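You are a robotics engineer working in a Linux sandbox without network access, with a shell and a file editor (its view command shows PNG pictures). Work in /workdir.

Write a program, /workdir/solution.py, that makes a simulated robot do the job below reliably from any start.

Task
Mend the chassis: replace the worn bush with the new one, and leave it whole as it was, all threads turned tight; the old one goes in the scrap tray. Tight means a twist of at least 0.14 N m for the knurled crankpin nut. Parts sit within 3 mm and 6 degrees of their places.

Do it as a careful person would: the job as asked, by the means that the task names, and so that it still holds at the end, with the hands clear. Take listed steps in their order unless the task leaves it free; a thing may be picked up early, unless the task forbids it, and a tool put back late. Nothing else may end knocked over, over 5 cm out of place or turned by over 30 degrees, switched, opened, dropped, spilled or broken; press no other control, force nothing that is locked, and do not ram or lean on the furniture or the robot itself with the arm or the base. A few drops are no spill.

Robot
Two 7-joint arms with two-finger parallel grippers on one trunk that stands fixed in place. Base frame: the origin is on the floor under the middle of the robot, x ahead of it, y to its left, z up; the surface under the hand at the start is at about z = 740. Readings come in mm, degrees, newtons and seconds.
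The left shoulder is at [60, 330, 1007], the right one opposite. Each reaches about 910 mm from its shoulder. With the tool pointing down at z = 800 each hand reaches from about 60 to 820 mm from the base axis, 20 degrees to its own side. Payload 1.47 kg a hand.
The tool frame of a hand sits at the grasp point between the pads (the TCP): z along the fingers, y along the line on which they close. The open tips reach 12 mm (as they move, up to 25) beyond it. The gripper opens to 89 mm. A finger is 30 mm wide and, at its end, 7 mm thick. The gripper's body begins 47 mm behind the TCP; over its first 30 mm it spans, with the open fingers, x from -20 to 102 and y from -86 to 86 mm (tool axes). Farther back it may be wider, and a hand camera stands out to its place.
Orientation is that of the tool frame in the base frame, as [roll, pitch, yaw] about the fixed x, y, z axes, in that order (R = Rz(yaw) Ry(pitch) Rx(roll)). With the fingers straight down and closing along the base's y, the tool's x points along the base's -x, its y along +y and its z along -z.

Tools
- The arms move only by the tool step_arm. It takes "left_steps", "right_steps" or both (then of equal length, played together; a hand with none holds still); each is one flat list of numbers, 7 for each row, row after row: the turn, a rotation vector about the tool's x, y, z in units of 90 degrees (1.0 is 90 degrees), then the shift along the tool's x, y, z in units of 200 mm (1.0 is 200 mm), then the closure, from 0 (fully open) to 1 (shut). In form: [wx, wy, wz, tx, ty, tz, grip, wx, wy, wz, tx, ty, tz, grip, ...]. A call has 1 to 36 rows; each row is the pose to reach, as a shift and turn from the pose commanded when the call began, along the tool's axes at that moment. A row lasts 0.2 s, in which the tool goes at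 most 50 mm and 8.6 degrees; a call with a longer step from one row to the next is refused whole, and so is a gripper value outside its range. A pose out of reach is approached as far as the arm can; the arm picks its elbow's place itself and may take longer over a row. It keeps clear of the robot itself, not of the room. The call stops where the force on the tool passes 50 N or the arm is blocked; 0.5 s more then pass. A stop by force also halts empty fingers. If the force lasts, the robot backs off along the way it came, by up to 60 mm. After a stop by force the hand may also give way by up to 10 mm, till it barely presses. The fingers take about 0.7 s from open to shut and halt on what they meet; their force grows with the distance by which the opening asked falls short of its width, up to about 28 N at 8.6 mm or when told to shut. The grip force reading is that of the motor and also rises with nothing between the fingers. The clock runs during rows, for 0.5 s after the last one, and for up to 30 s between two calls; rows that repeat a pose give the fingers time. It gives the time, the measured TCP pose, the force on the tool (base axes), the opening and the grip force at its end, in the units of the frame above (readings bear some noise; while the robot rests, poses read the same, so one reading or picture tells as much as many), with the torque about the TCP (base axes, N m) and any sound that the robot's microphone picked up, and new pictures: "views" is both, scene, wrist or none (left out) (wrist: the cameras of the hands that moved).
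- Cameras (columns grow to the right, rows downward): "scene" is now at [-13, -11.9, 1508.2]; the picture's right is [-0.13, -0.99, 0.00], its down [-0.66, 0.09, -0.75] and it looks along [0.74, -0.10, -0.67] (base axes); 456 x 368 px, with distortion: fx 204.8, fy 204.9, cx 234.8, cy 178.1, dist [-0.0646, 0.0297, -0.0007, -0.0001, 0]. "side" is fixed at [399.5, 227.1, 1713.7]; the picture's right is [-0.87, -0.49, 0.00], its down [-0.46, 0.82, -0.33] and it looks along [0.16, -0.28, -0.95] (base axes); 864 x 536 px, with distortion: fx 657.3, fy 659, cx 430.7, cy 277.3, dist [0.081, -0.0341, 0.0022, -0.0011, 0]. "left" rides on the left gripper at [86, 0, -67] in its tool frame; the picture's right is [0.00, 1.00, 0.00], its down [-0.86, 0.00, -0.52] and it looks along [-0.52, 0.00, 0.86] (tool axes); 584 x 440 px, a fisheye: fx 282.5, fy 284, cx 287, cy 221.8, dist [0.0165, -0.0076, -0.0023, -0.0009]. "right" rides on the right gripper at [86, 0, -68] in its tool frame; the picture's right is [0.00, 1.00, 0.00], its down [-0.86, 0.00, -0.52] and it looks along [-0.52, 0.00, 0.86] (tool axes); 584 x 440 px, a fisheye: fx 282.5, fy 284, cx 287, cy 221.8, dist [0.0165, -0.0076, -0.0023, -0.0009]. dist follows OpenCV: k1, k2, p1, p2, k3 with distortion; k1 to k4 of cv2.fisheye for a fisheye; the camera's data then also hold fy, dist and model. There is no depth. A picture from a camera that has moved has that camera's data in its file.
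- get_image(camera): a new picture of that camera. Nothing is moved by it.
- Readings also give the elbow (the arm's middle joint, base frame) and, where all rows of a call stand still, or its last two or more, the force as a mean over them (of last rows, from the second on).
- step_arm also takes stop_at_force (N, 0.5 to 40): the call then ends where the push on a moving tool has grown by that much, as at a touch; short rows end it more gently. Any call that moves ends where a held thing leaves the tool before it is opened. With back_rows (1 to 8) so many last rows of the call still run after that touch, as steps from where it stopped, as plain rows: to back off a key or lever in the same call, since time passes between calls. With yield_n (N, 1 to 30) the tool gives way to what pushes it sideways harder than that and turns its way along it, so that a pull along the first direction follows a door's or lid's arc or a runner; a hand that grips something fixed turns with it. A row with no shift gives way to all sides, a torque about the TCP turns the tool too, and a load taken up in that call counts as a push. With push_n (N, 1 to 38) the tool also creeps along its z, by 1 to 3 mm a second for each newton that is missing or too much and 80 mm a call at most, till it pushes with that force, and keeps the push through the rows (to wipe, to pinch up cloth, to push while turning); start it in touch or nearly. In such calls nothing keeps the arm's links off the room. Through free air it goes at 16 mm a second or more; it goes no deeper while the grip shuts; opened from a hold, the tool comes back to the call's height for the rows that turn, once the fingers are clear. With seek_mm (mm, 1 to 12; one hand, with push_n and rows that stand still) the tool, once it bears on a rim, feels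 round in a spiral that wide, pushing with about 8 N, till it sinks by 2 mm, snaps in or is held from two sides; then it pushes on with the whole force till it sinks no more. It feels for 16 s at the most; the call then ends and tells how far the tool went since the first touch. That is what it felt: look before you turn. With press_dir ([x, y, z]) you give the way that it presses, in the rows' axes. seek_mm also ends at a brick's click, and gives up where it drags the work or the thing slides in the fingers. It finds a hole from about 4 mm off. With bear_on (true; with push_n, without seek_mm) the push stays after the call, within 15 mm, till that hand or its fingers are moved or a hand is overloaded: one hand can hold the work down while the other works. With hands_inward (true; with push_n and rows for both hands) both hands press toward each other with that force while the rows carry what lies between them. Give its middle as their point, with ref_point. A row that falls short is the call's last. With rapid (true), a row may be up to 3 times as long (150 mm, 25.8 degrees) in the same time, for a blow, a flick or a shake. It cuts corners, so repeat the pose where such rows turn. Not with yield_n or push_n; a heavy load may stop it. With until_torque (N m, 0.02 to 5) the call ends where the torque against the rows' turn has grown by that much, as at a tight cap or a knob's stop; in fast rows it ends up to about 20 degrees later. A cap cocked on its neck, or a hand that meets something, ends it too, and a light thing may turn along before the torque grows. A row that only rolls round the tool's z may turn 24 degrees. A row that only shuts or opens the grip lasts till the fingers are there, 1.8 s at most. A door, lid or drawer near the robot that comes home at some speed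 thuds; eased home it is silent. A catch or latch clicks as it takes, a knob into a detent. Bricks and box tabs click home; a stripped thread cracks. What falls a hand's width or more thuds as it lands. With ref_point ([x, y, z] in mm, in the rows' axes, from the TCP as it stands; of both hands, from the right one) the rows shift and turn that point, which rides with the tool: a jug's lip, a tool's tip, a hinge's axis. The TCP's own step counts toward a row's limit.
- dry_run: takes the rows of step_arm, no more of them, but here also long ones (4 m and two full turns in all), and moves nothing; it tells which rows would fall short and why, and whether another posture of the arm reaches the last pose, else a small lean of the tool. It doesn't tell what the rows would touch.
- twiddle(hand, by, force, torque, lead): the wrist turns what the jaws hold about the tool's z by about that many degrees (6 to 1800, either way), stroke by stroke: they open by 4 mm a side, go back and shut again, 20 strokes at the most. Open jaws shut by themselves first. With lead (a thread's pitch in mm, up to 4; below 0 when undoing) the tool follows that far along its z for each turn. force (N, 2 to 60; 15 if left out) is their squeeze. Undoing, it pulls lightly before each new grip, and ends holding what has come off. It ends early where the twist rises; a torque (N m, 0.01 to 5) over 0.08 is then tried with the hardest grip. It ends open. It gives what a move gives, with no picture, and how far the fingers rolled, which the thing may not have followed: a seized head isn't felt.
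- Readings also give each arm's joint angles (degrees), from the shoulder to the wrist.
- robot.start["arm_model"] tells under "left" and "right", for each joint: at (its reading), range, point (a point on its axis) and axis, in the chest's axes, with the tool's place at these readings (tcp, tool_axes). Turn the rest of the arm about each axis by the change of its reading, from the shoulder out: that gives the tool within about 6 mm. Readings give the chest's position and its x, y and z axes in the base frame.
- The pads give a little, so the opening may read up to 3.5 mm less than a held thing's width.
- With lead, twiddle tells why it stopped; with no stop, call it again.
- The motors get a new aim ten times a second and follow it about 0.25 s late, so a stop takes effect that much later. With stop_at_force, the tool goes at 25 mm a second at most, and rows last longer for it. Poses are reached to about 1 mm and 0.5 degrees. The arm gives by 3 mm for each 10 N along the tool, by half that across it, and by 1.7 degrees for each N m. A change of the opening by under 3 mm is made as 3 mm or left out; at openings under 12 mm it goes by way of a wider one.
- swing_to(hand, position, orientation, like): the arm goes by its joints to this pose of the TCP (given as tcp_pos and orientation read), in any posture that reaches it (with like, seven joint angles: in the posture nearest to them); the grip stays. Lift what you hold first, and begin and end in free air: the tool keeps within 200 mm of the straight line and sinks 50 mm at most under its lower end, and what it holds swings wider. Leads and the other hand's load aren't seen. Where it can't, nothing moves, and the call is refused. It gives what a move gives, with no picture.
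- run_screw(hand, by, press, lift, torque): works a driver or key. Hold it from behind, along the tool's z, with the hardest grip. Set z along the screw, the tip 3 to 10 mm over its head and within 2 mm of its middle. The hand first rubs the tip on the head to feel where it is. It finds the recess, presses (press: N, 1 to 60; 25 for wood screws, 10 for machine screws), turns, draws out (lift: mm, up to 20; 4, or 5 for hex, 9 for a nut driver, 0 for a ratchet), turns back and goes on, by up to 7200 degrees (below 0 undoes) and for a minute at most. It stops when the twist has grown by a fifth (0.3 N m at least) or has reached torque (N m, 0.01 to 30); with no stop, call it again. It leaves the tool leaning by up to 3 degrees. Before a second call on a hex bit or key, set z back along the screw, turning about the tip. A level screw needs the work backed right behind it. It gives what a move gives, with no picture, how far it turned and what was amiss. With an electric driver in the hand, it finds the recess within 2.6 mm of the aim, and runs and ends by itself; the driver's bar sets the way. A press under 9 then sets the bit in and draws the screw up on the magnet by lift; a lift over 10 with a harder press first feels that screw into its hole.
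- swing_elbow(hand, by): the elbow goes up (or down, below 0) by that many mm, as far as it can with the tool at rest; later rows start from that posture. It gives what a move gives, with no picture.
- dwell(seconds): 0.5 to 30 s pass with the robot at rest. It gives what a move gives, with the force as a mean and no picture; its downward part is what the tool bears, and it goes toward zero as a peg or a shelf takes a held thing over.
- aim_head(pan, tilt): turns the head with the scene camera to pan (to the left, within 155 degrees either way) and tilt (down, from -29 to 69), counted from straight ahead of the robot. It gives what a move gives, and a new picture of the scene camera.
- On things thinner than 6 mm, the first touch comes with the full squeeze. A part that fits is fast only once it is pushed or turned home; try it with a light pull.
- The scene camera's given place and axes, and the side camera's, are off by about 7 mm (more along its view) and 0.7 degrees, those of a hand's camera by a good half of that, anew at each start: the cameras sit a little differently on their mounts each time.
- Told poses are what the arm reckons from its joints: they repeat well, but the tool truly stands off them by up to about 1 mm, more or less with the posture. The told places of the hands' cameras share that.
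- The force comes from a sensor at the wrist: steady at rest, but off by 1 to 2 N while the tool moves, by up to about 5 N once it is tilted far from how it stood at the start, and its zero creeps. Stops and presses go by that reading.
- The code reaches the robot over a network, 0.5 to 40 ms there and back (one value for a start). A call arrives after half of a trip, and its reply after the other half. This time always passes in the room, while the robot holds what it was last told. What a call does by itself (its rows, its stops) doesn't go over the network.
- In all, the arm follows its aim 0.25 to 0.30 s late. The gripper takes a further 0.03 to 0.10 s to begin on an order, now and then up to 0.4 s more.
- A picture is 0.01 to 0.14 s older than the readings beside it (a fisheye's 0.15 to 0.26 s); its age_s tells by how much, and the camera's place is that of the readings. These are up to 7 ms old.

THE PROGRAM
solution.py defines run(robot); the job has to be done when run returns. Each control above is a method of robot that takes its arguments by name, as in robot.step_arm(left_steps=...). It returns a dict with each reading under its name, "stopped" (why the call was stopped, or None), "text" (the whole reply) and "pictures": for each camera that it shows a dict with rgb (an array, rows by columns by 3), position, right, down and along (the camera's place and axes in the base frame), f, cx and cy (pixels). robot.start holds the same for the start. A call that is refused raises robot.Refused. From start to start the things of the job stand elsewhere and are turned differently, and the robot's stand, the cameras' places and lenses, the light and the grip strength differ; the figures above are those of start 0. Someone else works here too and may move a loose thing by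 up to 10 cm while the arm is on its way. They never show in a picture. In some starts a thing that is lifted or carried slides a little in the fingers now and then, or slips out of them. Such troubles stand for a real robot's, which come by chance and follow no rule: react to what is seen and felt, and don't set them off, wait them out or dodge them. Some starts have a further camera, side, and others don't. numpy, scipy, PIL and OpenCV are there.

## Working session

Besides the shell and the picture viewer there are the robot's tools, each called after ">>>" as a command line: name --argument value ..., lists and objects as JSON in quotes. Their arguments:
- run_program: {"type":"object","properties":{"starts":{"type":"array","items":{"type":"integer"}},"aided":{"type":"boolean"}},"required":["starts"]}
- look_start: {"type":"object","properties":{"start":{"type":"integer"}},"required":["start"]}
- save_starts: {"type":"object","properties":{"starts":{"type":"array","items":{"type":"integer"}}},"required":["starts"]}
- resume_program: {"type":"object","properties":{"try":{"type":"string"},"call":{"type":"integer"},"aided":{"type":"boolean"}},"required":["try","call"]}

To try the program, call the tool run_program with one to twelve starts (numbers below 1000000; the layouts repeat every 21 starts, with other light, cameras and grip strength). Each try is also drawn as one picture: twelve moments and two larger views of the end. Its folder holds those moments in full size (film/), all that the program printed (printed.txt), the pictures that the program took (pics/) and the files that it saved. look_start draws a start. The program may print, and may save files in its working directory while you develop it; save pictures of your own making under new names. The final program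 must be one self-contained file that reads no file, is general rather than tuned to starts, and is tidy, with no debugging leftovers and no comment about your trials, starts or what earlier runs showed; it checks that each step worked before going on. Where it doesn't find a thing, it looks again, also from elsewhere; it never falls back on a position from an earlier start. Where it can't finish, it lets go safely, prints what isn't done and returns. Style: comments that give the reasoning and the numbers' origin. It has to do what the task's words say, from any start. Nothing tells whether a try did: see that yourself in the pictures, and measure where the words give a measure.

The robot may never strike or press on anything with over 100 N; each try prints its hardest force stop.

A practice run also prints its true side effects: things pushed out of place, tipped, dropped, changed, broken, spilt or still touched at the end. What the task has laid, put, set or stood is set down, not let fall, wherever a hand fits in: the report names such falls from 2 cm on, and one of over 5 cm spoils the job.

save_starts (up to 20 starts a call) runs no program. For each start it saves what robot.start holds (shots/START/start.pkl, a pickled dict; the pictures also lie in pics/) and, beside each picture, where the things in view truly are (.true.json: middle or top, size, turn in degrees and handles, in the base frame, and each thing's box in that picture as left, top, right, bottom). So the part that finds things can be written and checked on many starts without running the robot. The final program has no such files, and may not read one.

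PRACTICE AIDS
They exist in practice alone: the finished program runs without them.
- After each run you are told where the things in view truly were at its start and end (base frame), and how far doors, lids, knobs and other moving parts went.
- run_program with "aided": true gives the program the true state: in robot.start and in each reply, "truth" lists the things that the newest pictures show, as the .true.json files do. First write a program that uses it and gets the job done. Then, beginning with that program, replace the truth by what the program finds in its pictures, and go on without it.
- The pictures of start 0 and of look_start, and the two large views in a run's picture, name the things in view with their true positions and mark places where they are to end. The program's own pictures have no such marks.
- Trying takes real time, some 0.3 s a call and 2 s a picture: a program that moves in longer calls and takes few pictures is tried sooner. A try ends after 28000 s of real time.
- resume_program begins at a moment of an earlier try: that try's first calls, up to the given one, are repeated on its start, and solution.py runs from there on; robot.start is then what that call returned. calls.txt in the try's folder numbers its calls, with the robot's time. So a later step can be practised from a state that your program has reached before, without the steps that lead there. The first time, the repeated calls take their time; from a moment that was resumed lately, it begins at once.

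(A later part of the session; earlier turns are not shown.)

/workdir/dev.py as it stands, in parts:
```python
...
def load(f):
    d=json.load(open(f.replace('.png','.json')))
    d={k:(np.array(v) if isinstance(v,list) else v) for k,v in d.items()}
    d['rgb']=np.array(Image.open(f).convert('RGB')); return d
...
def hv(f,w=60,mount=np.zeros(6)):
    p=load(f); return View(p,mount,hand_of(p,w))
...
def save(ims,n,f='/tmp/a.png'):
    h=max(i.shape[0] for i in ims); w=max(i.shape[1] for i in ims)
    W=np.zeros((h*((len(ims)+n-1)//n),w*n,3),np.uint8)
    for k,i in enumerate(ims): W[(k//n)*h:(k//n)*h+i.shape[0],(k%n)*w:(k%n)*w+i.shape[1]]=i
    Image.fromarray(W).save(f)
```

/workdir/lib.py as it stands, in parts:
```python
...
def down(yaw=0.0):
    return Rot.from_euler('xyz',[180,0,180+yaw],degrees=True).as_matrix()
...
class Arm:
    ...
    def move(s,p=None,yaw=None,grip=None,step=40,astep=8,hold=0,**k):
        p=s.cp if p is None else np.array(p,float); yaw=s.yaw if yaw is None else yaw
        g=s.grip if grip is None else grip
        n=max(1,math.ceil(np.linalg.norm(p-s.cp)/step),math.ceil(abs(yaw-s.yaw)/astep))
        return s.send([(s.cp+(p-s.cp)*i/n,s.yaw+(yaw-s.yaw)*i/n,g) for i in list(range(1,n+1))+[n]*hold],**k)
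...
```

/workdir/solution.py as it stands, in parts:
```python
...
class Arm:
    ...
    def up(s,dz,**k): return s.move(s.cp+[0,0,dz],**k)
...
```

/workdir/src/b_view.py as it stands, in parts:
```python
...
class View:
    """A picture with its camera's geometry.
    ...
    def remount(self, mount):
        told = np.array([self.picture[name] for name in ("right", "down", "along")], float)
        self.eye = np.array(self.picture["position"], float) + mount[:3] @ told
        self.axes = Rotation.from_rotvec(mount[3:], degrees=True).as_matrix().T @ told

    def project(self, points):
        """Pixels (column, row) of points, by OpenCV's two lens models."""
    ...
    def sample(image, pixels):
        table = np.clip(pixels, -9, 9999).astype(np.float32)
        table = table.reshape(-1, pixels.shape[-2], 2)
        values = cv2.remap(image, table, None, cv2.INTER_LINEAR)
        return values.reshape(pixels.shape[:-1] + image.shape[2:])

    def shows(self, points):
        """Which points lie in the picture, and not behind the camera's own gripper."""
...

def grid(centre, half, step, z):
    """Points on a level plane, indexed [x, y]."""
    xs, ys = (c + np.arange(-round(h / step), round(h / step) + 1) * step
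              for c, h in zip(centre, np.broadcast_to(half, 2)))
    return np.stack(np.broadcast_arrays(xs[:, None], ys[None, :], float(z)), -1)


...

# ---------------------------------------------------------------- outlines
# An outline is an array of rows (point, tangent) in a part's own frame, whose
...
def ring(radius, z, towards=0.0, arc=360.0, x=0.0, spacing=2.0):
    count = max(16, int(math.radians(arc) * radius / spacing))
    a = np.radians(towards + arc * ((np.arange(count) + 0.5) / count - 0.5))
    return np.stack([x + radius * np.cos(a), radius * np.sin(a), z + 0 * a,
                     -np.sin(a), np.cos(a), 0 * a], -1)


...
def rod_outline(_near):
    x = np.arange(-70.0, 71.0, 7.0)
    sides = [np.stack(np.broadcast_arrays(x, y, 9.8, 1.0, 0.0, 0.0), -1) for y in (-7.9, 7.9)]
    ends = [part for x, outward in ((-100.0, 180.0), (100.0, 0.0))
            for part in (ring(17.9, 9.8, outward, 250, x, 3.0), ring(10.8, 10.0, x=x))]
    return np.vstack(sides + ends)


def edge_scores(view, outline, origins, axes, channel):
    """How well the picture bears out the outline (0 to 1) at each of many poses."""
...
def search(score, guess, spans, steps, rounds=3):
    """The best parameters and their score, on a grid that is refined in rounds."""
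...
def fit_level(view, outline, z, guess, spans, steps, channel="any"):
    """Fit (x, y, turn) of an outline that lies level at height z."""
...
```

```bash
cd /workdir && cp -r src src_old && cat > src/a_head.py <<'E'
"""Mend the chassis: swap the worn crankpin bush for the new one.

The work follows the leaflet, first backwards and then forwards: both nuts off,
rod off, worn bush off and into the scrap tray, new bush on, rod on, both nuts
on and tight.  Lengths are in mm, angles in degrees, all in the base frame.

The fits catch a part that is at most 1.5 mm off, and the hand cameras are
mounted some 4 mm off, so each hand first calibrates its camera on the chassis.
Every loose part is looked for afresh just before it is taken, and is measured
in the fingers just before it is fitted, since it may have been moved or have
slid.
"""
import itertools
import math
from collections import namedtuple

import cv2
import numpy as np
from scipy.optimize import least_squares
from scipy.spatial.transform import Rotation

# The kit's sizes, measured in close views and by touch.  Heights count from the
# table's top, which the task gives.
TABLE = 740.0
WHEEL_TOP = TABLE + 53.0        # the wheels' faces
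HUB_TOP = TABLE + 61.4
SEAT = TABLE + 61.0             # the crank boss, on which a bush rests
ROD_SEAT = TABLE + 65.0         # a bush's flange, on which the rod rests
SHOULDER = TABLE + 76.5         # the crankpin's end, against which a nut tightens
THREAD_TOP = TABLE + 84.0       # here an undone nut rests; the stud is plain above
STUD_TOP = TABLE + 88.5         # flush with a tight nut's top
TRAY_FLOOR = TABLE + 4.0
WHEELBASE = 200.0               # also the distance between the rod's eyes
THROW = 36.0                    # from a wheel's hub to its crankpin
GREEN_RADIUS = 65.4             # the painted centre of a wheel
PITCH = 1.25                    # an M8 thread

# With the TCP at this height a held part clears the studs by 15 mm.
CARRY = STUD_TOP + 46.5
# The task asks for 0.14 N m, and the torque reading scatters by about 0.02.
TIGHT, TIGHT_ENOUGH = 0.22, 0.17


class Trouble(Exception):
    """A step did not work; the message says what was seen or felt."""


def wrap(angle):
    return (angle + 180.0) % 360.0 - 180.0


def heading(vector):
    return math.degrees(math.atan2(vector[1], vector[0]))


def unit(angle):
    return np.array([math.cos(math.radians(angle)), math.sin(math.radians(angle))])


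def at(xy, z):
    return np.array([xy[0], xy[1], z], float)


def turned(angle):
    return Rotation.from_euler("z", angle, degrees=True).as_matrix()


def length(vectors):
    return np.linalg.norm(vectors, axis=-1)


def ramp(values, zero, one):
    return np.clip((values - zero) / (one - zero), 0.0, 1.0)


def grid(centre, half, step, z):
    """Points on a level plane, indexed [x, y]."""
    xs, ys = (c + np.arange(-round(h / step), round(h / step) + 1) * step
              for c, h in zip(centre, np.broadcast_to(half, 2)))
    return np.stack(np.broadcast_arrays(xs[:, None], ys[None, :], float(z)), -1)


def tip_reach(opening):
    """How far the fingertips reach beyond the TCP, as felt on the table."""
    return float(np.interp(opening, [26, 34, 44, 60, 88.7], [25.0, 24.5, 23.7, 21.0, 12.0]))

E
python - <<'E'
s=open('/workdir/src/b_view.py').read()
a=s.index('def grid(centre'); b=s.index('# ---------------------------------------------------------------- outlines')
s=s[:a].rstrip('\n')+'''

    def tint(self, colour, points):
        """How much each point looks like the named material, from 0 to 1."""
        r, g, b = np.moveaxis(self.sample(self.colour, self.project(points)), -1, 0)
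        # Shadows leave these two ratios within 0.01 of the table's zero.  Blue
        # is about 0.07 on steel and -0.16 on brass; red is about 0.39 on the
        # tray and -0.26 on the wheels.
        red, blue = (r - g) / (r + g + 0.02), (b - g) / (b + g + 0.02)
        unpainted = ramp(np.abs(red), 0.2, 0.12)
        return self.shows(points) * {
            "steel": ramp(blue, 0.02, 0.045) * unpainted,
            "brass": ramp(blue, -0.04, -0.09) * unpainted,
            "dark": ramp(g, 0.5, 0.33) * unpainted,
            "red": ramp(red, 0.12, 0.25),
            "green": ramp(red, -0.07, -0.15)}[colour]


'''+s[b:]
open('/workdir/src/b_view.py','w').write(s)
E
cat > src/c_things.py <<'E'

# ---------------------------------------------------------------- things

class Thing:
    """Something that stands at xy, turned by turn, with its underside at z.

    Its shape is a list of upright boxes with rounded corners, each given as
    (x, half length, half width, rounding, height) in the thing's own frame.
    """

    def __init__(self, name, colour, boxes):
        self.name, self.colour, self.boxes = name, colour, np.array(boxes, float)
        self.xy, self.turn, self.z = None, 0.0, TABLE
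        self.height = self.boxes[:, 4].max()
        self.radius = (np.abs(self.boxes[:, 0]) + length(self.boxes[:, 1:3]) + self.boxes[:, 3]).max()
        self.round = not self.boxes[:, :3].any()

    def own_gap(self, points):
        """Level distance of points (own frame) from the boxes as high as they are."""
        gaps = []
        for x, half_length, half_width, rounding, height in self.boxes:
            beyond = np.abs(points[..., :2] - [x, 0.0]) - [half_length, half_width]
            gap = length(np.maximum(beyond, 0)) + np.minimum(beyond.max(axis=-1), 0) - rounding
            gaps.append(np.where(points[..., 2] <= height, gap, 999.0))
        return np.min(gaps, axis=0)

    def gap(self, points):
        return self.own_gap((points - at(self.xy, self.z)) @ turned(self.turn))

    def hides(self, view, points):
        """Which of these points lie within the thing or behind it."""
        rays = view.eye - points
        rises = [np.maximum(z - points[..., 2:], 0) / rays[..., 2:]
                 for z in np.linspace(TABLE, self.z + self.height - 1, 5)]
        return np.min([self.gap(points + rise * rays) for rise in rises], axis=0) < 3.0

    def match(self, view, points, tint):
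        """The best (share, xy, turn) of the thing's plan in a grid of tints.

        share is the part of the plan that has the tint, less that of a band
        around it.  Of two like things the one nearer the last known place wins.
        """
        step = points[1, 0, 0] - points[0, 0, 0]
        plan = grid((0.0, 0.0), self.radius + 12.0, step, 0.0)
        distance = 0.0 if self.xy is None else length(points[..., :2] - self.xy)
        found = []
        for turn in [0.0] if self.round else self.turn + np.arange(-90.0, 90.0, 4.0):
            gap = self.own_gap(plan @ turned(turn))
            inside, band = gap < 0, (gap > 4) & (gap < 12)
            shares = cv2.filter2D(tint, -1, inside / inside.sum() - band / band.sum(),
                                  borderType=cv2.BORDER_CONSTANT)
            cell = np.unravel_index(np.argmax(shares - distance / 1500.0), shares.shape)
            found.append((float(shares[cell]), points[cell][:2], turn))
        return max(found, key=lambda each: each[0])


# width is what the fingers close on.  grasp is the TCP's height over the part's
# underside: shut fingertips reach 25 mm, and stay 2 mm over the table or flange.
Kind = namedtuple("Kind", "boxes outline width grasp seat")
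NUT = Kind([(0, 0, 0, 13, 12)], nut_outline, 26.0, 27.0, SHOULDER)
BUSH = Kind([(0, 0, 0, 22, 4), (0, 0, 0, 10, 14)], bush_outline, 20.0, 31.0, SEAT)
ROD = Kind([(0, 100, 8, 0, 10), (-100, 0, 0, 18, 10), (100, 0, 0, 18, 10)],
           rod_outline, 16.0, 27.0, ROD_SEAT)
WHEELS = [(x, 0, 0, GREEN_RADIUS, 53) for x in (-100, 100)]
# Wheels with their flanges, the frame, and the blocks that it lies on.
CHASSIS = [(-100, 0, 0, 80, 55), (100, 0, 0, 80, 55), (0, 200, 42, 0, 37), (0, 187, 64, 0, 22)]
TRAY = [(0, 65, 50, 0, 28)]


class Part(Thing):
    """A thing that the hands move.  home is its place on the chassis."""

    def __init__(self, name, colour, kind):
        super().__init__(name, colour, kind.boxes)
        self.kind = kind
        self.home, self.home_turn, self.arm = None, 0.0, None
        self.on_pin = False

    def seat(self):
        self.xy, self.turn, self.z = self.home, self.home_turn, self.kind.seat
        self.on_pin = True

    def outline(self, view):
        return self.kind.outline(heading(view.eye[:2] - self.xy) - self.turn)

    def measure(self, view, span):
        """Correct xy and turn by the outline, within span; returns its score."""
        swing = 0.0 if self.round else span / 2
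        pose, score = fit_level(view, self.outline(view), self.z, [*self.xy, self.turn],
                                (span, span, swing), (0.8, 0.8, 0.6))
        self.xy, self.turn = pose[:2], pose[2]
        return score

    def height_on_pin(self, view):
        """(height over its seat, score) of the part, if it is on its pin."""
        outline = self.kind.outline(heading(view.eye[:2] - self.home) - self.home_turn)

        def score(poses):
            axes = np.broadcast_to(turned(self.home_turn), (len(poses), 3, 3))
            return edge_scores(view, outline, at(self.home, self.kind.seat) + poses, axes, "any")
        # A part has half a millimetre of play, and the pin's place is that sure.
        pose, best = search(score, (0, 0, 6), (0.6, 0.6, 9), (0.6, 0.6, 0.7), rounds=2)
        return pose[2], best

E
cat > src/d_arm.py <<'E'

# ---------------------------------------------------------------- arms

class Arm:
    """An arm that works with its fingers straight down.

    Yaw is 0 with the camera toward the robot, and grows anticlockwise as seen
    from above.  It is not wrapped, since the last joint has end stops.
    """

    FULL_OPENING = 88.7
    CAMERA = np.array([86.0, 0.0, -67.5])       # in the tool frame, from the task

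    def __init__(self, robot, name):
        self.robot, self.name, self.reply = robot, name, robot.start
        self.side = 1 if name == "left" else -1
        self.shoulder = np.array([60.0, 330.0 * self.side])
        self.closure, self.load = 0.0, None
        self.mount, self.resting = np.zeros(6), False

    def read(self, what):
        return np.array(self.reply[f"{self.name}_{what}"], float)

    @property
    def tcp(self):
        return self.read("tcp_pos")

    @property
    def axes(self):
        return Rotation.from_euler("xyz", self.read("orientation"), degrees=True).as_matrix()

    @property
    def opening(self):
        return float(self.read("width"))

    @property
    def yaw(self):
        rough = self.yaw_at(self.tcp, self.read("joint angles")[6] + 180.0)
        return rough + wrap(self.read("orientation")[2] - 180.0 - rough)

    def yaw_at(self, xy, wind=35.0):
        """The yaw at xy with the last joint wound this far from its lower stop.

        The elbow's place shifts that by up to 30 degrees, so 35 to 305 is safe.
        """
        return heading(xy[:2] - self.shoulder) + self.side * wind

    def yaw_like(self, xy, yaw):
        """That yaw as the wrist can take it at xy, or else its opposite."""
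        middle = self.yaw_at(xy, 170.0)
        off = wrap(yaw - middle)
        return middle + (off if abs(off) <= 140.0 else wrap(off + 180.0))

    def spare_reach(self, xy, z=CARRY):
        # By the arm's model the wrist is at most 648 mm from the shoulder, and
        # 247 over and 76 behind the TCP; 20 mm keep the elbow from locking.
        return 56.0 + math.sqrt(648.0 ** 2 - (z - 760.0) ** 2) - length(xy - self.shoulder)

    def toward(self, xy, z):
        """The nearest place to xy that the hand reaches at height z."""
        return at(xy + min(self.spare_reach(xy, z), 0.0) * unit(heading(xy - self.shoulder)), z)

    def play(self, rows, views="none", **options):
        """Run rows of (turn, shift, closure); returns why they stopped, if so."""
        steps = [float(value) for turn, shift, closure in rows
                 for value in (*np.divide(turn, 90.0), *np.divide(shift, 200.0), closure)]
        try:
            self.reply = self.robot.step_arm(**{self.name + "_steps": steps}, views=views, **options)
        except self.robot.Refused as refusal:
            raise Trouble(f"a move was refused: {refusal}") from None
        self.closure, self.resting = rows[-1][2], False
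        if self.load and self.opening < self.load.kind.width - 6.0:
            part, self.load = self.load, None
            part.xy, part.z = self.tcp[:2], TABLE
            raise Trouble(f"the {part.name} slipped from the fingers")
        return self.reply["stopped"]

    def still(self, rows=1, **options):
        return self.play([(np.zeros(3), np.zeros(3), self.closure)] * rows, **options)

    def go(self, place, yaw=None):
        """Move through free air.

        Rows count from the commanded pose; reckoning them from the measured one
        takes out the arm's standing error.
        """
        yaw = self.yaw if yaw is None else yaw
        turn = yaw - self.yaw
        if abs(turn) > 280.0:
            self.go((self.tcp + place) / 2, yaw - turn / 2)
            turn = yaw - self.yaw
        upright = Rotation.from_matrix(self.axes.T @ turned(self.yaw) @ np.diag([-1.0, 1.0, -1.0]))
        shift = self.axes.T @ (place - self.tcp)
        count = max(1, math.ceil(length(shift) / 40.0), math.ceil(abs(turn) / 8.0))
        stopped = self.play([
            ((upright * Rotation.from_euler("z", -turn * share, degrees=True)).as_rotvec(degrees=True),
             shift * share, self.closure) for share in np.arange(1, count + 1) / count])
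        if stopped or length(self.tcp - place) > 8.0:
            raise Trouble(f"the {self.name} hand fell short of {place.round()}: {stopped or 'out of reach'}")

    def roll_rows(self, turn, rise, closure):
        count = max(1, math.ceil(abs(turn) / 23.0))
        return [((0, 0, -wrap(turn * share)), (0, 0, -rise * share), closure)
                for share in np.arange(1, count + 1) / count]

    def roll(self, turn, rise=0.0, hold=0, **options):
        rows = self.roll_rows(turn, rise, self.closure)
        return self.play(rows + rows[-1:] * hold, **options)

    def roll_range(self):
        """The yaws between which the wrist can roll here, 15 short of its stops."""
        middle = self.yaw - self.side * self.read("joint angles")[6]
        return middle - 160.0, middle + 160.0

    def open(self, opening=FULL_OPENING):
        self.load, self.closure = None, 1.0 - opening / self.FULL_OPENING
        self.still()

    def shut(self):
        self.closure = 1.0
        self.still()

    def regrip(self, turn, opening):
        """Let go, roll by turn, and shut again once the wrist has come to rest."""
        closure = 1.0 - opening / self.FULL_OPENING
        rows = self.roll_rows(turn, 0.0, closure)
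        self.play([(np.zeros(3), np.zeros(3), closure), *rows, rows[-1], (*rows[-1][:2], 1.0)])

    def feel_to(self, z, force=5.0, step=2.0):
        """Go straight up or down to z; True if something stops the hand first.

        A jolt can trip the stop as well, so only two stops at one height count.
        """
        stopped_at = math.inf
        for _ in range(5):
            shift = self.axes.T @ [0.0, 0.0, z - self.tcp[2]]
            count = min(36, math.ceil(length(shift) / step) + 1)
            if not self.play([(np.zeros(3), shift * share, self.closure)
                              for share in np.arange(1, count + 1) / count], stop_at_force=force):
                return False
            if abs(self.tcp[2] - stopped_at) < 1.0:
                break
            stopped_at = self.tcp[2]
        return True

    def look(self):
        """A view from the hand at rest; its picture is up to 0.26 s old."""
        self.still(views="wrist")
        # The camera is placed by the TCP's reading, by which the hand is steered.
        picture = dict(self.reply["pictures"][self.name], position=self.tcp + self.axes @ self.CAMERA)
        return View(picture, self.mount, (self.tcp, self.axes, self.opening))

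    def retire(self):
        """Go up and back beside the trunk, out of the other arm's way."""
        if self.resting:
            return
        if self.tcp[2] < CARRY - 5.0:
            self.go(at(self.tcp, CARRY))
        rest = np.array([340.0, 310.0 * self.side, 1000.0])
        # The wrist stays as it is wound, and is unwound only there in the clear.
        self.go(rest, self.yaw + self.yaw_at(rest) - self.yaw_at(self.tcp))
        if abs(self.yaw_at(rest) - self.yaw) > 30.0:
            self.roll(self.yaw_at(rest) - self.yaw)
        self.resting = True


def gripper_points(opening):
    """Points (x, y, height over the TCP) on the gripper's underside at yaw 0.

    The body's size is the task's; the fingers flare from their tips up to it.
    The last points lie on the camera's line of sight to the fingertips.
    """
    fingers = [(x, side * (opening / 2 + flare), z) for x in (-17, 0, 17) for side in (-1, 1)
               for flare, z in ((0, -25), (9, -25), (20, 12), (35, 28))]
    body = grid((-41.0, 0.0), (61.0, 86.0), 12.2, 44.0).reshape(-1, 3)
    return np.vstack([fingers, body, np.linspace((-25, 0, -22), (-86, 0, 67), 8)])

E
```

```text
(no output)
```

```bash
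cd /workdir && cat > src/e_job.py <<'E'

# ---------------------------------------------------------------- the job

class Job:
    """The steps of the job.  Each one can be begun again after a Trouble."""

    # Places (x, y to the hand's own side, z) from which a hand overlooks the table.
    LOOKOUTS = [(500, 150, 1040), (420, 300, 1000), (600, 100, 980), (340, 120, 1000)]

    def __init__(self, robot):
        self.arms = [Arm(robot, "left"), Arm(robot, "right")]
        self.chassis = Thing("chassis", "green", CHASSIS)
        self.pins = [Thing("crankpin", "steel", [(0, 0, 0, 8, 89)]) for _ in range(2)]
        self.tray = Thing("scrap tray", "red", TRAY)
        self.nuts = [Part(side + " nut", "steel", NUT) for side in ("left", "right")]
        self.rod = Part("rod", "steel", ROD)
        self.new = Part("new bush", "brass", BUSH)
        self.worn = Part("worn bush", "dark", BUSH)
        self.sound = Part("sound bush", "brass", BUSH)
        self.loose = [self.tray, self.rod, self.new, self.worn, self.sound, *self.nuts]

    def others(self, *left_out):
        held = [arm.load for arm in self.arms]
        return [thing for thing in (self.chassis, *self.pins, *self.loose)
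                if thing.xy is not None and thing not in (*left_out, *held)]

    def nearest_arm(self, xy):
        return max(self.arms, key=lambda arm: arm.spare_reach(xy))

    def travel(self, arm, xy, yaw=None, z=CARRY):
        """Take the hand over everything to xy, with the other arm out of its way."""
        for other in self.arms:
            if other is not arm:
                other.retire()
        if arm.tcp[2] < CARRY - 5.0:
            arm.go(at(arm.tcp, CARRY))
        place = arm.toward(np.array(xy, float), z)
        arm.go(place, arm.yaw_at(place) if yaw is None else yaw)

    # ------------------------------------------------------------ finding

    def lookouts(self, first):
        for x, y, z in self.LOOKOUTS:
            for arm in sorted(self.arms, key=lambda arm: arm is not first):
                self.travel(arm, (x, y * arm.side), z=z)
                arm.open()
                yield arm.look()

    def spot(self, view, thing, anywhere=False):
        """Look for a loose thing by colour and plan; True if its place was renewed."""
        # Near its last place means as far as someone may have moved it.
        centre, half = ((540.0, 0.0), (280.0, 560.0)) if anywhere else (thing.xy, thing.radius + 125.0)
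        points = grid(centre, half, 2.5, TABLE + thing.height * 0.6)
        tint = view.tint(thing.colour, points)
        for other in self.others(thing):
            if other is self.chassis or getattr(other, "on_pin", False) or other.colour == thing.colour:
                tint = tint * ~other.hides(view, points)
        share, xy, turn = thing.match(view, points, tint)
        if share < 0.5:
            return False
        thing.xy, thing.turn, thing.z = xy, turn, TABLE
        return True

    def hunt(self, thing):
        first = self.arms[0] if thing.xy is None else self.nearest_arm(thing.xy)
        if not any(self.spot(view, thing, anywhere=True) for view in self.lookouts(first)):
            raise Trouble(f"the {thing.name} is nowhere to be seen")

    def survey(self):
        """Find the chassis, the new bush and the tray to within a centimetre."""
        for arm in self.arms:
            arm.retire()
        self.chassis.xy = self.new.xy = self.tray.xy = None
        for view in self.lookouts(self.arms[0]):
            if self.chassis.xy is None and not self.find_chassis(view):
                continue
            if all([thing.xy is not None or self.spot(view, thing, anywhere=True)
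                    for thing in (self.new, self.tray)]):
                return
        raise Trouble("the chassis, the new bush and the tray are not all to be seen")

    def find_chassis(self, view):
        wheels = Thing("wheels", "green", WHEELS)
        wheels.turn = 90.0      # so that the turn found points to the robot's left
        points = grid((600.0, 0.0), (260.0, 520.0), 4.0, WHEEL_TOP)
        share, xy, turn = wheels.match(view, points, view.tint("green", points))
        rims = np.vstack([ring(GREEN_RADIUS, 0.0, x=x, spacing=5.0) for x in (-100.0, 100.0)])
        (*xy, turn), score = fit_level(view, rims, WHEEL_TOP, [*xy, turn], (12, 12, 5), (2, 2, 1), "green")
        if share < 0.25 or score < 0.2:
            return False

        # The cranks point to where the rod lies beside the line of the hubs.
        def rod_score(poses):
            cranks = THROW * turned(poses[:, :1])[:, :, 0] + poses[:, 1:] @ np.eye(2, 3)
            axes = np.broadcast_to(turned(turn), (len(poses), 3, 3))
            return edge_scores(view, rod_outline(0.0), at(xy, ROD_SEAT) + cranks, axes, "any")
        (crank, *_), score = search(rod_score, (180, 0, 0), (180, 3, 3), (3, 1.5, 1.5), rounds=1)
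        self.lay_out(np.array(xy), turn, [xy + THROW * unit(crank) + way * WHEELBASE / 2 * unit(turn)
                                          for way in (1, -1)])
        return True

    def lay_out(self, xy, turn, pins):
        """Note the chassis' place, and with it that of the parts on it."""
        self.chassis.xy, self.chassis.turn = xy, turn
        for pin, nut, place in zip(self.pins, self.nuts, pins):
            pin.xy = nut.home = place
        self.rod.home, self.rod.home_turn = np.mean(pins, axis=0), turn
        for part in (*self.nuts, self.rod):
            part.arm = self.nearest_arm(part.home)
            part.seat()

    def calibrate(self):
        """Measure each crankpin with the hand that will work on it."""
        found = [self.circle(nut.arm, nut) for nut in self.nuts]
        pins, hubs = np.swapaxes(found, 0, 1)
        if abs(length(pins[0] - pins[1]) - WHEELBASE) > 3.0:
            raise Trouble("the crankpins as measured are not a rod's length apart")
        for arm in self.arms:
            if all(nut.arm is not arm for nut in self.nuts):
                self.circle(arm, max(self.nuts, key=lambda nut: arm.spare_reach(nut.home)))
        self.lay_out(hubs.mean(axis=0), heading(pins[0] - pins[1]), pins)

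    def circle(self, arm, nut):
        """Fit the camera's mount to views from all sides; returns (crankpin, hub).

        A wrong mount shifts the chassis to opposite sides in opposite views, and
        differently at different heights, which tells the two apart.
        """
        self.travel(arm, nut.home, z=950.0)
        arm.open()
        views = [arm.look()]
        arm.go(arm.toward(nut.home, 865.0))
        views.append(arm.look())
        for _ in range(3):
            arm.roll(90.0 * arm.side)
            views.append(arm.look())
        arm.go(arm.toward(nut.home, 920.0))
        views.append(arm.look())
        arm.roll(-270.0 * arm.side)
        inward = self.chassis.turn + (180.0 if nut is self.nuts[0] else 0.0)
        hub = self.chassis.xy - WHEELBASE / 2 * unit(inward)
        arm.mount, pin, hub = adjust(views, arm.mount, nut.home, hub, inward)
        return pin, hub

    def tell_bushes_apart(self):
        """With the rod off: the worn bush is the dark one, the other is still brass."""
        brass = []
        for nut in self.nuts:
            self.travel(nut.arm, nut.home)
            nut.arm.open()
            flange = ring(17.0, 4.0)[:, :3] + at(nut.home, SEAT)
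            brass.append(nut.arm.look().tint("brass", flange).mean())
        if abs(brass[0] - brass[1]) < 0.25:
            raise Trouble("the two bushes look alike")
        duller, brighter = (self.nuts[index] for index in np.argsort(brass))
        for bush, nut in ((self.worn, duller), (self.new, duller), (self.sound, brighter)):
            bush.home, bush.arm = nut.home, nut.arm
        self.worn.seat()
        self.sound.seat()

    # ------------------------------------------------------------ handling

    def clearance(self, part, xy, z, yaw, *left_out):
        """The least gap between other things and the gripper, on the part at xy, z."""
        points = gripper_points(part.kind.width + 14.0) @ turned(yaw).T + at(xy, z + part.kind.grasp)
        return min(thing.gap(points).min() for thing in self.others(part, *left_out))

    def grasp_yaw(self, arm, part, xy, z, *left_out):
        """The least wound yaw with room for the gripper, or else the roomiest."""
        if part.round:
            yaws = [arm.yaw_at(xy, wind) for wind in range(35, 306, 10)]
        else:
            yaws = sorted((arm.yaw_like(xy, part.turn + flip) for flip in (0.0, 180.0)),
                          key=lambda yaw: yaw * arm.side)
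        return max(yaws, key=lambda yaw: min(self.clearance(part, xy, z, yaw, *left_out), 12.0))

    def take(self, arm, part):
        """Close the fingers on the part, where it is seen to lie now."""
        yaw = self.grasp_yaw(arm, part, part.xy, part.z)
        self.travel(arm, part.xy, yaw)
        arm.open(part.kind.width + 14.0)
        if not part.on_pin:
            if not self.spot(arm.look(), part):
                self.hunt(part)
                raise Trouble(f"the {part.name} was no longer in its place")
            if arm.spare_reach(part.xy) < -10.0:
                raise Trouble(f"the {part.name} has left the {arm.name} hand's reach")
            yaw = self.grasp_yaw(arm, part, part.xy, part.z)
            if length(part.xy - arm.tcp[:2]) > 8.0 or abs(yaw - arm.yaw) > 10.0:
                arm.go(at(part.xy, CARRY), yaw)
            # At this height the tips still clear the tray's rim.
            arm.go(at(part.xy, part.z + part.kind.grasp + 35.0), yaw)
        if not (part.on_pin and part.round and arm is part.arm):
            turn = part.turn
            if part.measure(arm.look(), 8.0) < 0.2:
                raise Trouble(f"the {part.name} does not show under the fingers")
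            yaw += part.turn - turn
        arm.go(at(part.xy, arm.tcp[2]), yaw)
        z = part.z + part.kind.grasp
        if arm.feel_to(z, step=4.0) and arm.tcp[2] > z + 1.5:
            raise Trouble(f"the fingers met something over the {part.name}")
        arm.shut()
        if abs(arm.opening - part.kind.width) > 2.0:
            raise Trouble(f"the fingers closed to {arm.opening:.0f} mm on the {part.name}")
        arm.load, arm.grasp = part, arm.tcp[2] - part.z

    def lift(self, arm, part):
        if part.on_pin:
            # 10 N is well over the rod's weight, and well under what the pads hold.
            if arm.feel_to(STUD_TOP + arm.grasp + 6.0, force=10.0, step=3.0):
                raise Trouble(f"the {part.name} sticks on its pin")
            part.on_pin = False
        else:
            # A part may lie with its edge under a wheel; it is drawn out first.
            ways = [unit(angle) for angle in range(0, 360, 15)]
            gaps = [self.chassis.gap(at(part.xy + 12.0 * way, TABLE + 40.0)) for way in ways]
            if part.round and max(gaps) < part.radius + 16.0:
                arm.go(arm.tcp + [0.0, 0.0, 3.0])
                arm.go(arm.tcp + at(15.0 * ways[np.argmax(gaps)], 0.0))
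        arm.go(at(arm.tcp, CARRY))

    def set_down(self, arm, part, floor):
        """Lower the part until it bears, and only then let go."""
        z = floor + arm.grasp
        arm.go(at(arm.tcp, z + 18.0))
        if not arm.feel_to(z - 6.0) or arm.tcp[2] > z + 9.0:
            arm.go(at(arm.tcp, CARRY))
            raise Trouble(f"the {part.name} came to bear at the wrong height")
        arm.open(part.kind.width + 14.0)
        part.xy, part.z = arm.tcp[:2], floor
        arm.go(at(arm.tcp, CARRY))

    def free_place(self, part, near, arms):
        """A place on the table, near a given one, with room around the part."""
        places = grid((450.0, 50.0), (100.0, 340.0), 20.0, TABLE).reshape(-1, 3)
        places = places[np.min([arm.spare_reach(places[:, :2]) for arm in arms], axis=0) > 30.0]
        spine = np.linspace(-1, 1, 9)[:, None] * at(unit(part.turn), 0.0) * part.boxes[0, 1]
        room = np.min([thing.gap(places[:, None] + spine).min(axis=1)
                       for thing in self.others(part)], axis=0)
        # 90 mm from its middle leave room for the gripper at any yaw.
        return places[np.argmax(4.0 * np.minimum(room, 90.0) - length(places[:, :2] - near))][:2]

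    def park(self, arm, part, *also_for):
        """Put the held part down on a free place that these arms reach."""
        # A nut goes to its own side, so that the two are not mixed up.
        near = part.home + (part.home - self.rod.home) * (part in self.nuts)
        for _ in range(3):
            place = self.free_place(part, near, (arm, *also_for))
            self.travel(arm, place, self.grasp_yaw(arm, part, place, TABLE) if part.round else arm.yaw)
            view = arm.look()
            for thing in self.others(self.chassis, *self.pins):
                if thing.z == TABLE and view.shows(at(thing.xy, TABLE)):
                    self.spot(view, thing)
            if length(self.free_place(part, near, (arm, *also_for)) - place) < 45.0:
                break
        self.set_down(arm, part, TABLE)

    def fetch(self, part, goal, arms):
        """Lift the part with one of these arms that also reaches the goal."""
        arm = max(arms, key=lambda arm: min(arm.spare_reach(goal), arm.spare_reach(part.xy)))
        if min(arm.spare_reach(goal), arm.spare_reach(part.xy)) < -10.0:
            # No hand reaches both, so the part changes hands on the table.
            arm, helper = max(arms, key=lambda arm: arm.spare_reach(goal)), self.nearest_arm(part.xy)
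            self.take(helper, part)
            self.lift(helper, part)
            self.park(helper, part, arm)
        self.take(arm, part)
        self.lift(arm, part)
        return arm

    def put_on_pin(self, part, floor):
        """Carry the part to its home and slide it down until it rests at floor."""
        arm = self.fetch(part, part.home, [part.arm])
        yaw = arm.yaw_like(part.home, arm.yaw + part.home_turn - part.turn)
        self.travel(arm, part.home, None if part.round else yaw)
        part.xy, part.turn, part.z = arm.tcp[:2], part.home_turn, arm.tcp[2] - arm.grasp
        if part.measure(arm.look(), 4.0) < 0.2:
            raise Trouble(f"the {part.name} has shifted in the fingers")
        arm.go(at(arm.tcp[:2] + part.home - part.xy, STUD_TOP + arm.grasp + 5.0),
               arm.yaw + part.home_turn - part.turn)
        z = floor + arm.grasp
        for _ in range(3):
            arm.feel_to(z - 4.0, force=6.0)
            if arm.tcp[2] < z + 2.0:
                arm.open(part.kind.width + 12.0)
                part.seat()
                return arm
            arm.still(8, push_n=8.0, seek_mm=4.0)
        raise Trouble(f"the {part.name} does not slide on to its pin")

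    def check_seated(self, arm, part):
        self.travel(arm, part.home, None if part.round else arm.yaw)
        arm.open(60.0)
        height, score = part.height_on_pin(arm.look())
        if score < 0.2 or height > 2.0:
            raise Trouble(f"the {part.name} is not seen on its seat")

    # ------------------------------------------------------------ threads

    def stroke(self, arm, way, **options):
        """Turn the nut through the wrist's whole range: way 1 undoes, -1 tightens.

        Returns how far it turned, and why it stopped short, if it did.
        """
        begin, end = arm.roll_range()[::way]
        arm.regrip(begin - arm.yaw, NUT.width + 10.0)
        if abs(arm.opening - NUT.width) > 2.0:
            raise Trouble("the nut is not between the fingers")
        begin = arm.yaw
        stopped = arm.roll(end - begin, PITCH * (end - begin) / 360.0, **options)
        return abs(arm.yaw - begin), stopped

    def remove_nut(self, nut):
        arm = nut.arm
        if nut.on_pin:
            self.take(arm, nut)
            arm.load = None
            # The thread is 6 turns long; a light pull tells when the nut is free.
            turns, bottom = 0.0, arm.tcp[2]
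            while True:
                turns += self.stroke(arm, 1)[0] / 360.0
                if turns < 6.1:
                    continue
                if not arm.feel_to(STUD_TOP + NUT.grasp + 3.0, force=6.0, step=1.5):
                    break
                if turns > 13.0:
                    raise Trouble(f"the {nut.name} does not come off")
                arm.open(NUT.width + 10.0)
                arm.feel_to(bottom + 6.0 * PITCH)
            arm.load, nut.on_pin = nut, False
            arm.go(at(arm.tcp, CARRY))
            self.park(arm, nut)

    def fit_nut(self, nut):
        arm = nut.arm
        if nut.on_pin:
            self.travel(arm, nut.home)
            arm.open(NUT.width + 12.0)
        else:
            self.put_on_pin(nut, THREAD_TOP)
        # With the fingers open the hand takes up its place on the stud's axis.
        arm.go(at(nut.home, THREAD_TOP + NUT.grasp - 1.0))
        for _ in range(10):
            if self.stroke(arm, -1, until_torque=0.1)[1] and self.tighten(arm):
                arm.open(NUT.width + 12.0)
                return self.check_seated(arm, nut)
            if arm.tcp[2] < SHOULDER + NUT.grasp - 2.0:
                arm.open(NUT.width + 10.0)
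                arm.go(at(nut.home, SHOULDER + NUT.grasp))
        raise Trouble(f"the {nut.name} does not get tight")

    def tighten(self, arm):
        """Turn on in small steps; True once the wrist bears enough twist."""
        arm.open(NUT.width + 10.0)
        arm.roll(np.mean(arm.roll_range()) + 50.0 - arm.yaw, hold=1)
        idle = arm.read("moment")[2]
        arm.shut()
        twists = []
        # The twist grows by about 0.006 N m a degree once the nut bears.
        for _ in range(20):
            arm.roll(-4.0, hold=2)
            twists.append(arm.read("moment")[2] - idle)
            if np.mean(twists[-2:]) >= TIGHT and len(twists) > 1:
                return True
        # Weak pads slip before that, at a twist which is then enough or not.
        return np.mean(twists[-5:]) >= TIGHT_ENOUGH

    # ------------------------------------------------------------ steps

    def remove_rod(self):
        rod = self.rod
        if rod.on_pin:
            self.take(rod.arm, rod)
            self.lift(rod.arm, rod)
            self.park(rod.arm, rod)

    def scrap_worn_bush(self):
        tray, worn = self.tray, self.worn
        arm = self.fetch(worn, tray.xy, self.arms)
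        for _ in range(3):
            aimed = tray.xy
            self.travel(arm, aimed, self.grasp_yaw(arm, worn, aimed, TRAY_FLOOR, tray))
            if not self.spot(arm.look(), tray):
                break
            if length(tray.xy - arm.tcp[:2]) < 12.0:
                return self.set_down(arm, worn, TRAY_FLOOR)
        self.park(arm, worn)
        self.hunt(tray)
        raise Trouble("the tray was no longer in its place")

    def fit(self, part):
        arm = self.put_on_pin(part, part.kind.seat)
        self.check_seated(arm, part)

    def steps(self):
        yield "finding the things", self.survey
        yield "measuring the chassis", self.calibrate
        for nut in self.nuts:
            yield f"taking off the {nut.name}", lambda nut=nut: self.remove_nut(nut)
        yield "taking off the rod", self.remove_rod
        yield "picking out the worn bush", self.tell_bushes_apart
        yield "putting the worn bush in the tray", self.scrap_worn_bush
        yield "fitting the new bush", lambda: self.fit(self.new)
        yield "fitting the rod", lambda: self.fit(self.rod)
        for nut in self.nuts:
            yield f"tightening the {nut.name}", lambda nut=nut: self.fit_nut(nut)

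    def let_go(self):
        """Put down what is held, or open where it is borne, and rise."""
        for arm in self.arms:
            part = arm.load
            if part and not part.on_pin:
                self.park(arm, part)
            elif arm.tcp[2] < CARRY - 5.0:
                arm.open(max(arm.opening + 4.0, 38.0))
                arm.go(at(arm.tcp, CARRY))

    def attempt(self, step):
        """Run a step, again if need be; False if it is given up."""
        for _ in range(6):
            try:
                self.let_go()
                step()
                return True
            except Trouble as trouble:
                print(f"Trouble: {trouble}.")
        return False


def run(robot):
    job = Job(robot)
    steps = list(job.steps())
    while steps and job.attempt(steps[0][1]):
        steps.pop(0)
    job.attempt(lambda: [arm.retire() for arm in job.arms])
    print("Not done: " + ", ".join(name for name, _ in steps) + "." if steps else "The chassis is mended.")
E
cat >> src/b_view.py <<'E'

def adjust(views, mount, pin, hub, inward):
    """Fit a camera's mount and the chassis to its views; returns (mount, pin, hub).

    inward is the heading from this pin and hub to the other wheel's.  The marks
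    are each wheel's green disc, its bare hub, and the groove around its stud.
    """
    def marks(guess):
        places = ((guess[8:10], WHEEL_TOP), (guess[8:10], HUB_TOP), (guess[6:8], STUD_TOP))
        return [at(xy + far * WHEELBASE * unit(guess[10]), z) for far in (0, 1) for xy, z in places]
    shapes = 2 * [(ring(GREEN_RADIUS, 0.0, spacing=4.0), "green"), (ring(11.1, 0.0), "-green"),
                  (ring(3.85, 0.0, spacing=0.7), "groove")]

    def misses(guess, sightings):
        for view in views:
            view.remount(guess[:6])
        centres = marks(guess)
        # Weak ties hold the mount near its told pose and the crank at its throw.
        return np.concatenate([view.project(centres[index]) - pixel for view, index, pixel in sightings]
                              + [guess[:3] / 20.0, guess[3:6] / 2.0, (guess[6:8] - pin) / 50.0,
                                 [length(guess[6:8] - guess[8:10]) - THROW]])

    guess = np.concatenate([mount, pin, hub, [inward]])
    # The large discs alone bring the guess near enough to find the small marks.
    for span, used in ((14.0, (0, 3)), (6.0, range(6)), (2.5, range(6)), (1.5, range(6))):
        sightings = []
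        for view, index in itertools.product(views, used):
            view.remount(guess[:6])
            outline, channel = shapes[index]

            def score(centres):
                axes = np.broadcast_to(np.eye(3), (len(centres), 3, 3))
                return edge_scores(view, outline, centres, axes, channel)
            spans = np.array([span, span, span if channel == "green" else 0.0])
            centre, best = search(score, marks(guess)[index], spans, (span / 7, span / 7, span / 4))
            if best > 0.25 and view.shows(centre):
                sightings.append((view, index, view.project(centre)))
        guess = least_squares(misses, guess, loss="soft_l1", f_scale=0.5, args=(sightings,)).x
    grooves = [length(miss) for miss, (_, index, _) in
               zip(misses(guess, sightings)[:2 * len(sightings)].reshape(-1, 2), sightings) if index == 2]
    if np.sum(np.array(grooves) < 1.5) < 4:
        raise Trouble("the views of the chassis do not agree")
    return guess[:6], guess[6:8], guess[8:10]

E
cat > debug.py <<'E'


# ================= development only
import pickle, time as _time
np.set_printoptions(suppress=True, linewidth=200, precision=1)
_log = open('log.txt', 'w'); _n = [0]; _looks = []; _truth = {}; _job = [None]; _t0 = _time.time()
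def log(*a):
    print(*a, file=_log, flush=True)
def _fmt(t): return f"{t['name'][:9]}{[int(x) for x in t['centre']]}y{t['yaw']:.0f}t{t['tilt']}".replace(' ', '')
_play = Arm.play
def play(self, rows, views="none", **options):
    import sys
    f = sys._getframe(1); names = []
    while f and f.f_code.co_name != 'attempt' and len(names) < 5:
        names.append(f.f_code.co_name); f = f.f_back
    _n[0] += 1
    try:
        return _play(self, rows, views, **options)
    finally:
        r = self.reply
        log(f"{_n[0]} {r['time_s']:.0f}s {self.name[0]} {'<'.join(names[:3])} n{len(rows)} p={self.tcp} yaw={self.yaw:.0f} j7={self.read('joint angles')[6]:.0f} F={self.read('wrist_force')} Mz={self.read('moment')[2]:.2f} w={self.opening} g={self.read('gripper_force')} {(r['stopped'] or '')[:90]}")
        for l in r['text'].split('\n'):
            if not l.startswith(('left_','right_','chest','head pan','time_s','stopped in')) and 'joints allow' not in l and l.strip(): log('    |', l[:300])
        if views != 'none' and r.get('truth'):
            log('    T', *[_fmt(t) for t in r['truth'] if 'centre' in t and ('bush' in t['name'] or 'nut' in t['name'] or 'rod' in t['name'] or 'tray' in t['name'])])
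Arm.play = play
_look = Arm.look
def look(self):
    v = _look(self); v.n = _n[0]
    _looks.append(dict(n=_n[0], arm=self.name, tcp=self.tcp, axes=self.axes, opening=self.opening, mount=self.mount, truth=self.reply.get('truth'), load=self.load and self.load.name, grasp=getattr(self, 'grasp', None)))
    pickle.dump(_looks, open('looks.pkl', 'wb'))
    return v
Arm.look = look
def _trace(cls, name, after):
    old = getattr(cls, name)
    def new(self, *a, **k):
        r = old(self, *a, **k); log('   ', name, after(self, r, *a)); return r
    setattr(cls, name, new)
_trace(Thing, 'match', lambda s, r, *a: f"{s.name} share={r[0]:.2f} {r[1]} {r[2]:.0f}")
_trace(Part, 'measure', lambda s, r, *a: f"{s.name} score={r:.2f} {np.round(s.xy,2).tolist()} z={s.z:.1f} turn={s.turn:.2f}")
_trace(Part, 'height_on_pin', lambda s, r, *a: f"{s.name} h={r[0]:.1f} score={r[1]:.2f}")
_trace(Job, 'circle', lambda s, r, arm, nut: f"{arm.name} pin={np.round(r[0],2).tolist()} hub={r[1]} mount={np.round(arm.mount,2).tolist()}")
_trace(Job, 'find_chassis', lambda s, r, *a: f"{r} {s.chassis.xy} {s.chassis.turn:.1f} {[p.xy for p in s.pins]}")
_print = print
def print(*a, **k):
    if 'file' in k: return _print(*a, **k)
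    _print(f'[{_n[0]}]', *a); log('!!!', *a)
_run = run
def run(robot):
    _run(robot); _print('calls', _n[0], 'real', round(_time.time() - _t0))
E
cat > build.sh <<'E'
#!/bin/bash
cd /workdir; cat src/[a-z]_*.py > final.py
if [ "$1" = final ]; then cp final.py solution.py; else cat final.py debug.py $1 > solution.py; fi
python -m py_compile solution.py && wc -l final.py
E
chmod +x build.sh; ./build.sh
cat > t4.py <<'E'
from dev import *
import time
np.set_printoptions(suppress=True,linewidth=220,precision=1)
class R: pass
for s in range(20):
    d=pickle.load(open(f'shots/{s}/start.pkl','rb')); r=R(); r.start=d
    seen={}
    for f in glob.glob(f'shots/{s}/pics/*.true.json'):
        for t in json.load(open(f))['things']: seen[t['name']]=t
    for h in ('left','right'):
        j=Job(r); v=hv(f'shots/{s}/pics/000_{h}.png',88.7); t=time.time()
        ok=j.find_chassis(v); o=[s,h,ok]
        if ok:
            o+=[j.pins[0].xy-seen['worn bush']['centre'][:2],round(j.chassis.turn,1)]
            for th,n in ((j.new,'new bush'),(j.tray,'scrap tray')):
                o+=[n,th.xy-seen[n]['centre'][:2] if j.spot(v,th,True) else None]
        print(*o,round(time.time()-t,1))
E
python t4.py
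```

```text
1033 final.py
0 left True [23.  35.1] 74.3 new bush [-12.  -6.] scrap tray [1.5 9.5] 3.7
0 right True [  24.8 -170.1] 150.8 new bush None scrap tray [ 1.5 -3. ] 3.1
1 left True [ 21.9 -37.4] 157.7 new bush [-7.5 -3.5] scrap tray [ 0.5 -5.5] 3.5
1 right True [  24.5 -167.4] 158.3 new bush [ -5. -11.] scrap tray [ 3.  -0.5] 3.2
2 left True [ 29.3 -30.6] 157.3 new bush [-9.  5.] scrap tray None 3.3
2 right True [-4.3  1.9] 90.0 new bush None scrap tray [ 0. -2.] 3.2
3 left False 0.4
3 right True [ 250.1 -108.9] 26.3 new bush [-4.  -4.5] scrap tray [1.5 3. ] 3.4
4 left True [ 3.2 -0.8] 90.6 new bush [1.5 1.5] scrap tray [10.  -1.5] 3.5
4 right True [-7.9 23.8] 97.7 new bush [-3.5 -6. ] scrap tray [ 2.5 -9. ] 3.5
5 left True [ 18.8 -32.7] 89.7 new bush [-0.5 -3. ] scrap tray [ 1.5 -9. ] 3.4
5 right True [-11.5   6.6] 90.6 new bush [-15.5   2. ] scrap tray [-6.  6.] 3.3
6 left True [-5.1 10.2] 90.0 new bush [-11.   -4.5] scrap tray None 3.3
6 right True [-4.3 31.5] 97.7 new bush [-8.5 -4.5] scrap tray [15.5 25.5] 3.5Traceback (most recent call last):
  File "/workdir/t4.py", line 16, in <module>
    o+=[n,th.xy-seen[n]['centre'][:2] if j.spot(v,th,True) else None]
                ~~~~^^^
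KeyError: 'scrap tray'
```

```bash
cd /workdir && cat > t5.py <<'E'
from dev import *
np.set_printoptions(suppress=True,linewidth=220,precision=1)
ims=[]
for s,h in ((0,'left'),(0,'right'),(1,'left'),(5,'left'),(6,'right'),(11,'left')):
    v=hv(f'shots/{s}/pics/000_{h}.png',88.7)
    points = grid((680.0, 0.0), (200.0, 400.0), 4.0, WHEEL_TOP)
    t=v.tint('green',points); w=Thing('w','green',WHEELS); w.turn=90
    print(w.match(v,points,t))
    im=v.sample(v.picture['rgb'],v.project(points)); 
    ims+= [cv2.resize(x,None,fx=4,fy=4,interpolation=0) for x in (im,np.dstack([t*255,t*255,(~v.shows(points))*120]).astype(np.uint8))]
save(ims,2)
E
python t5.py
```

```text
(0.35395628213882446, array([652., -12.]), np.float64(68.0))
(0.35764071345329285, array([ 780., -172.]), np.float64(152.0))
(0.3278835713863373, array([788., 108.]), np.float64(168.0))
(0.3599883019924164, array([640., -68.]), np.float64(88.0))
(0.36045050621032715, array([624.,  28.]), np.float64(104.0))
(0.4672183394432068, array([696.,  72.]), np.float64(88.0))
```

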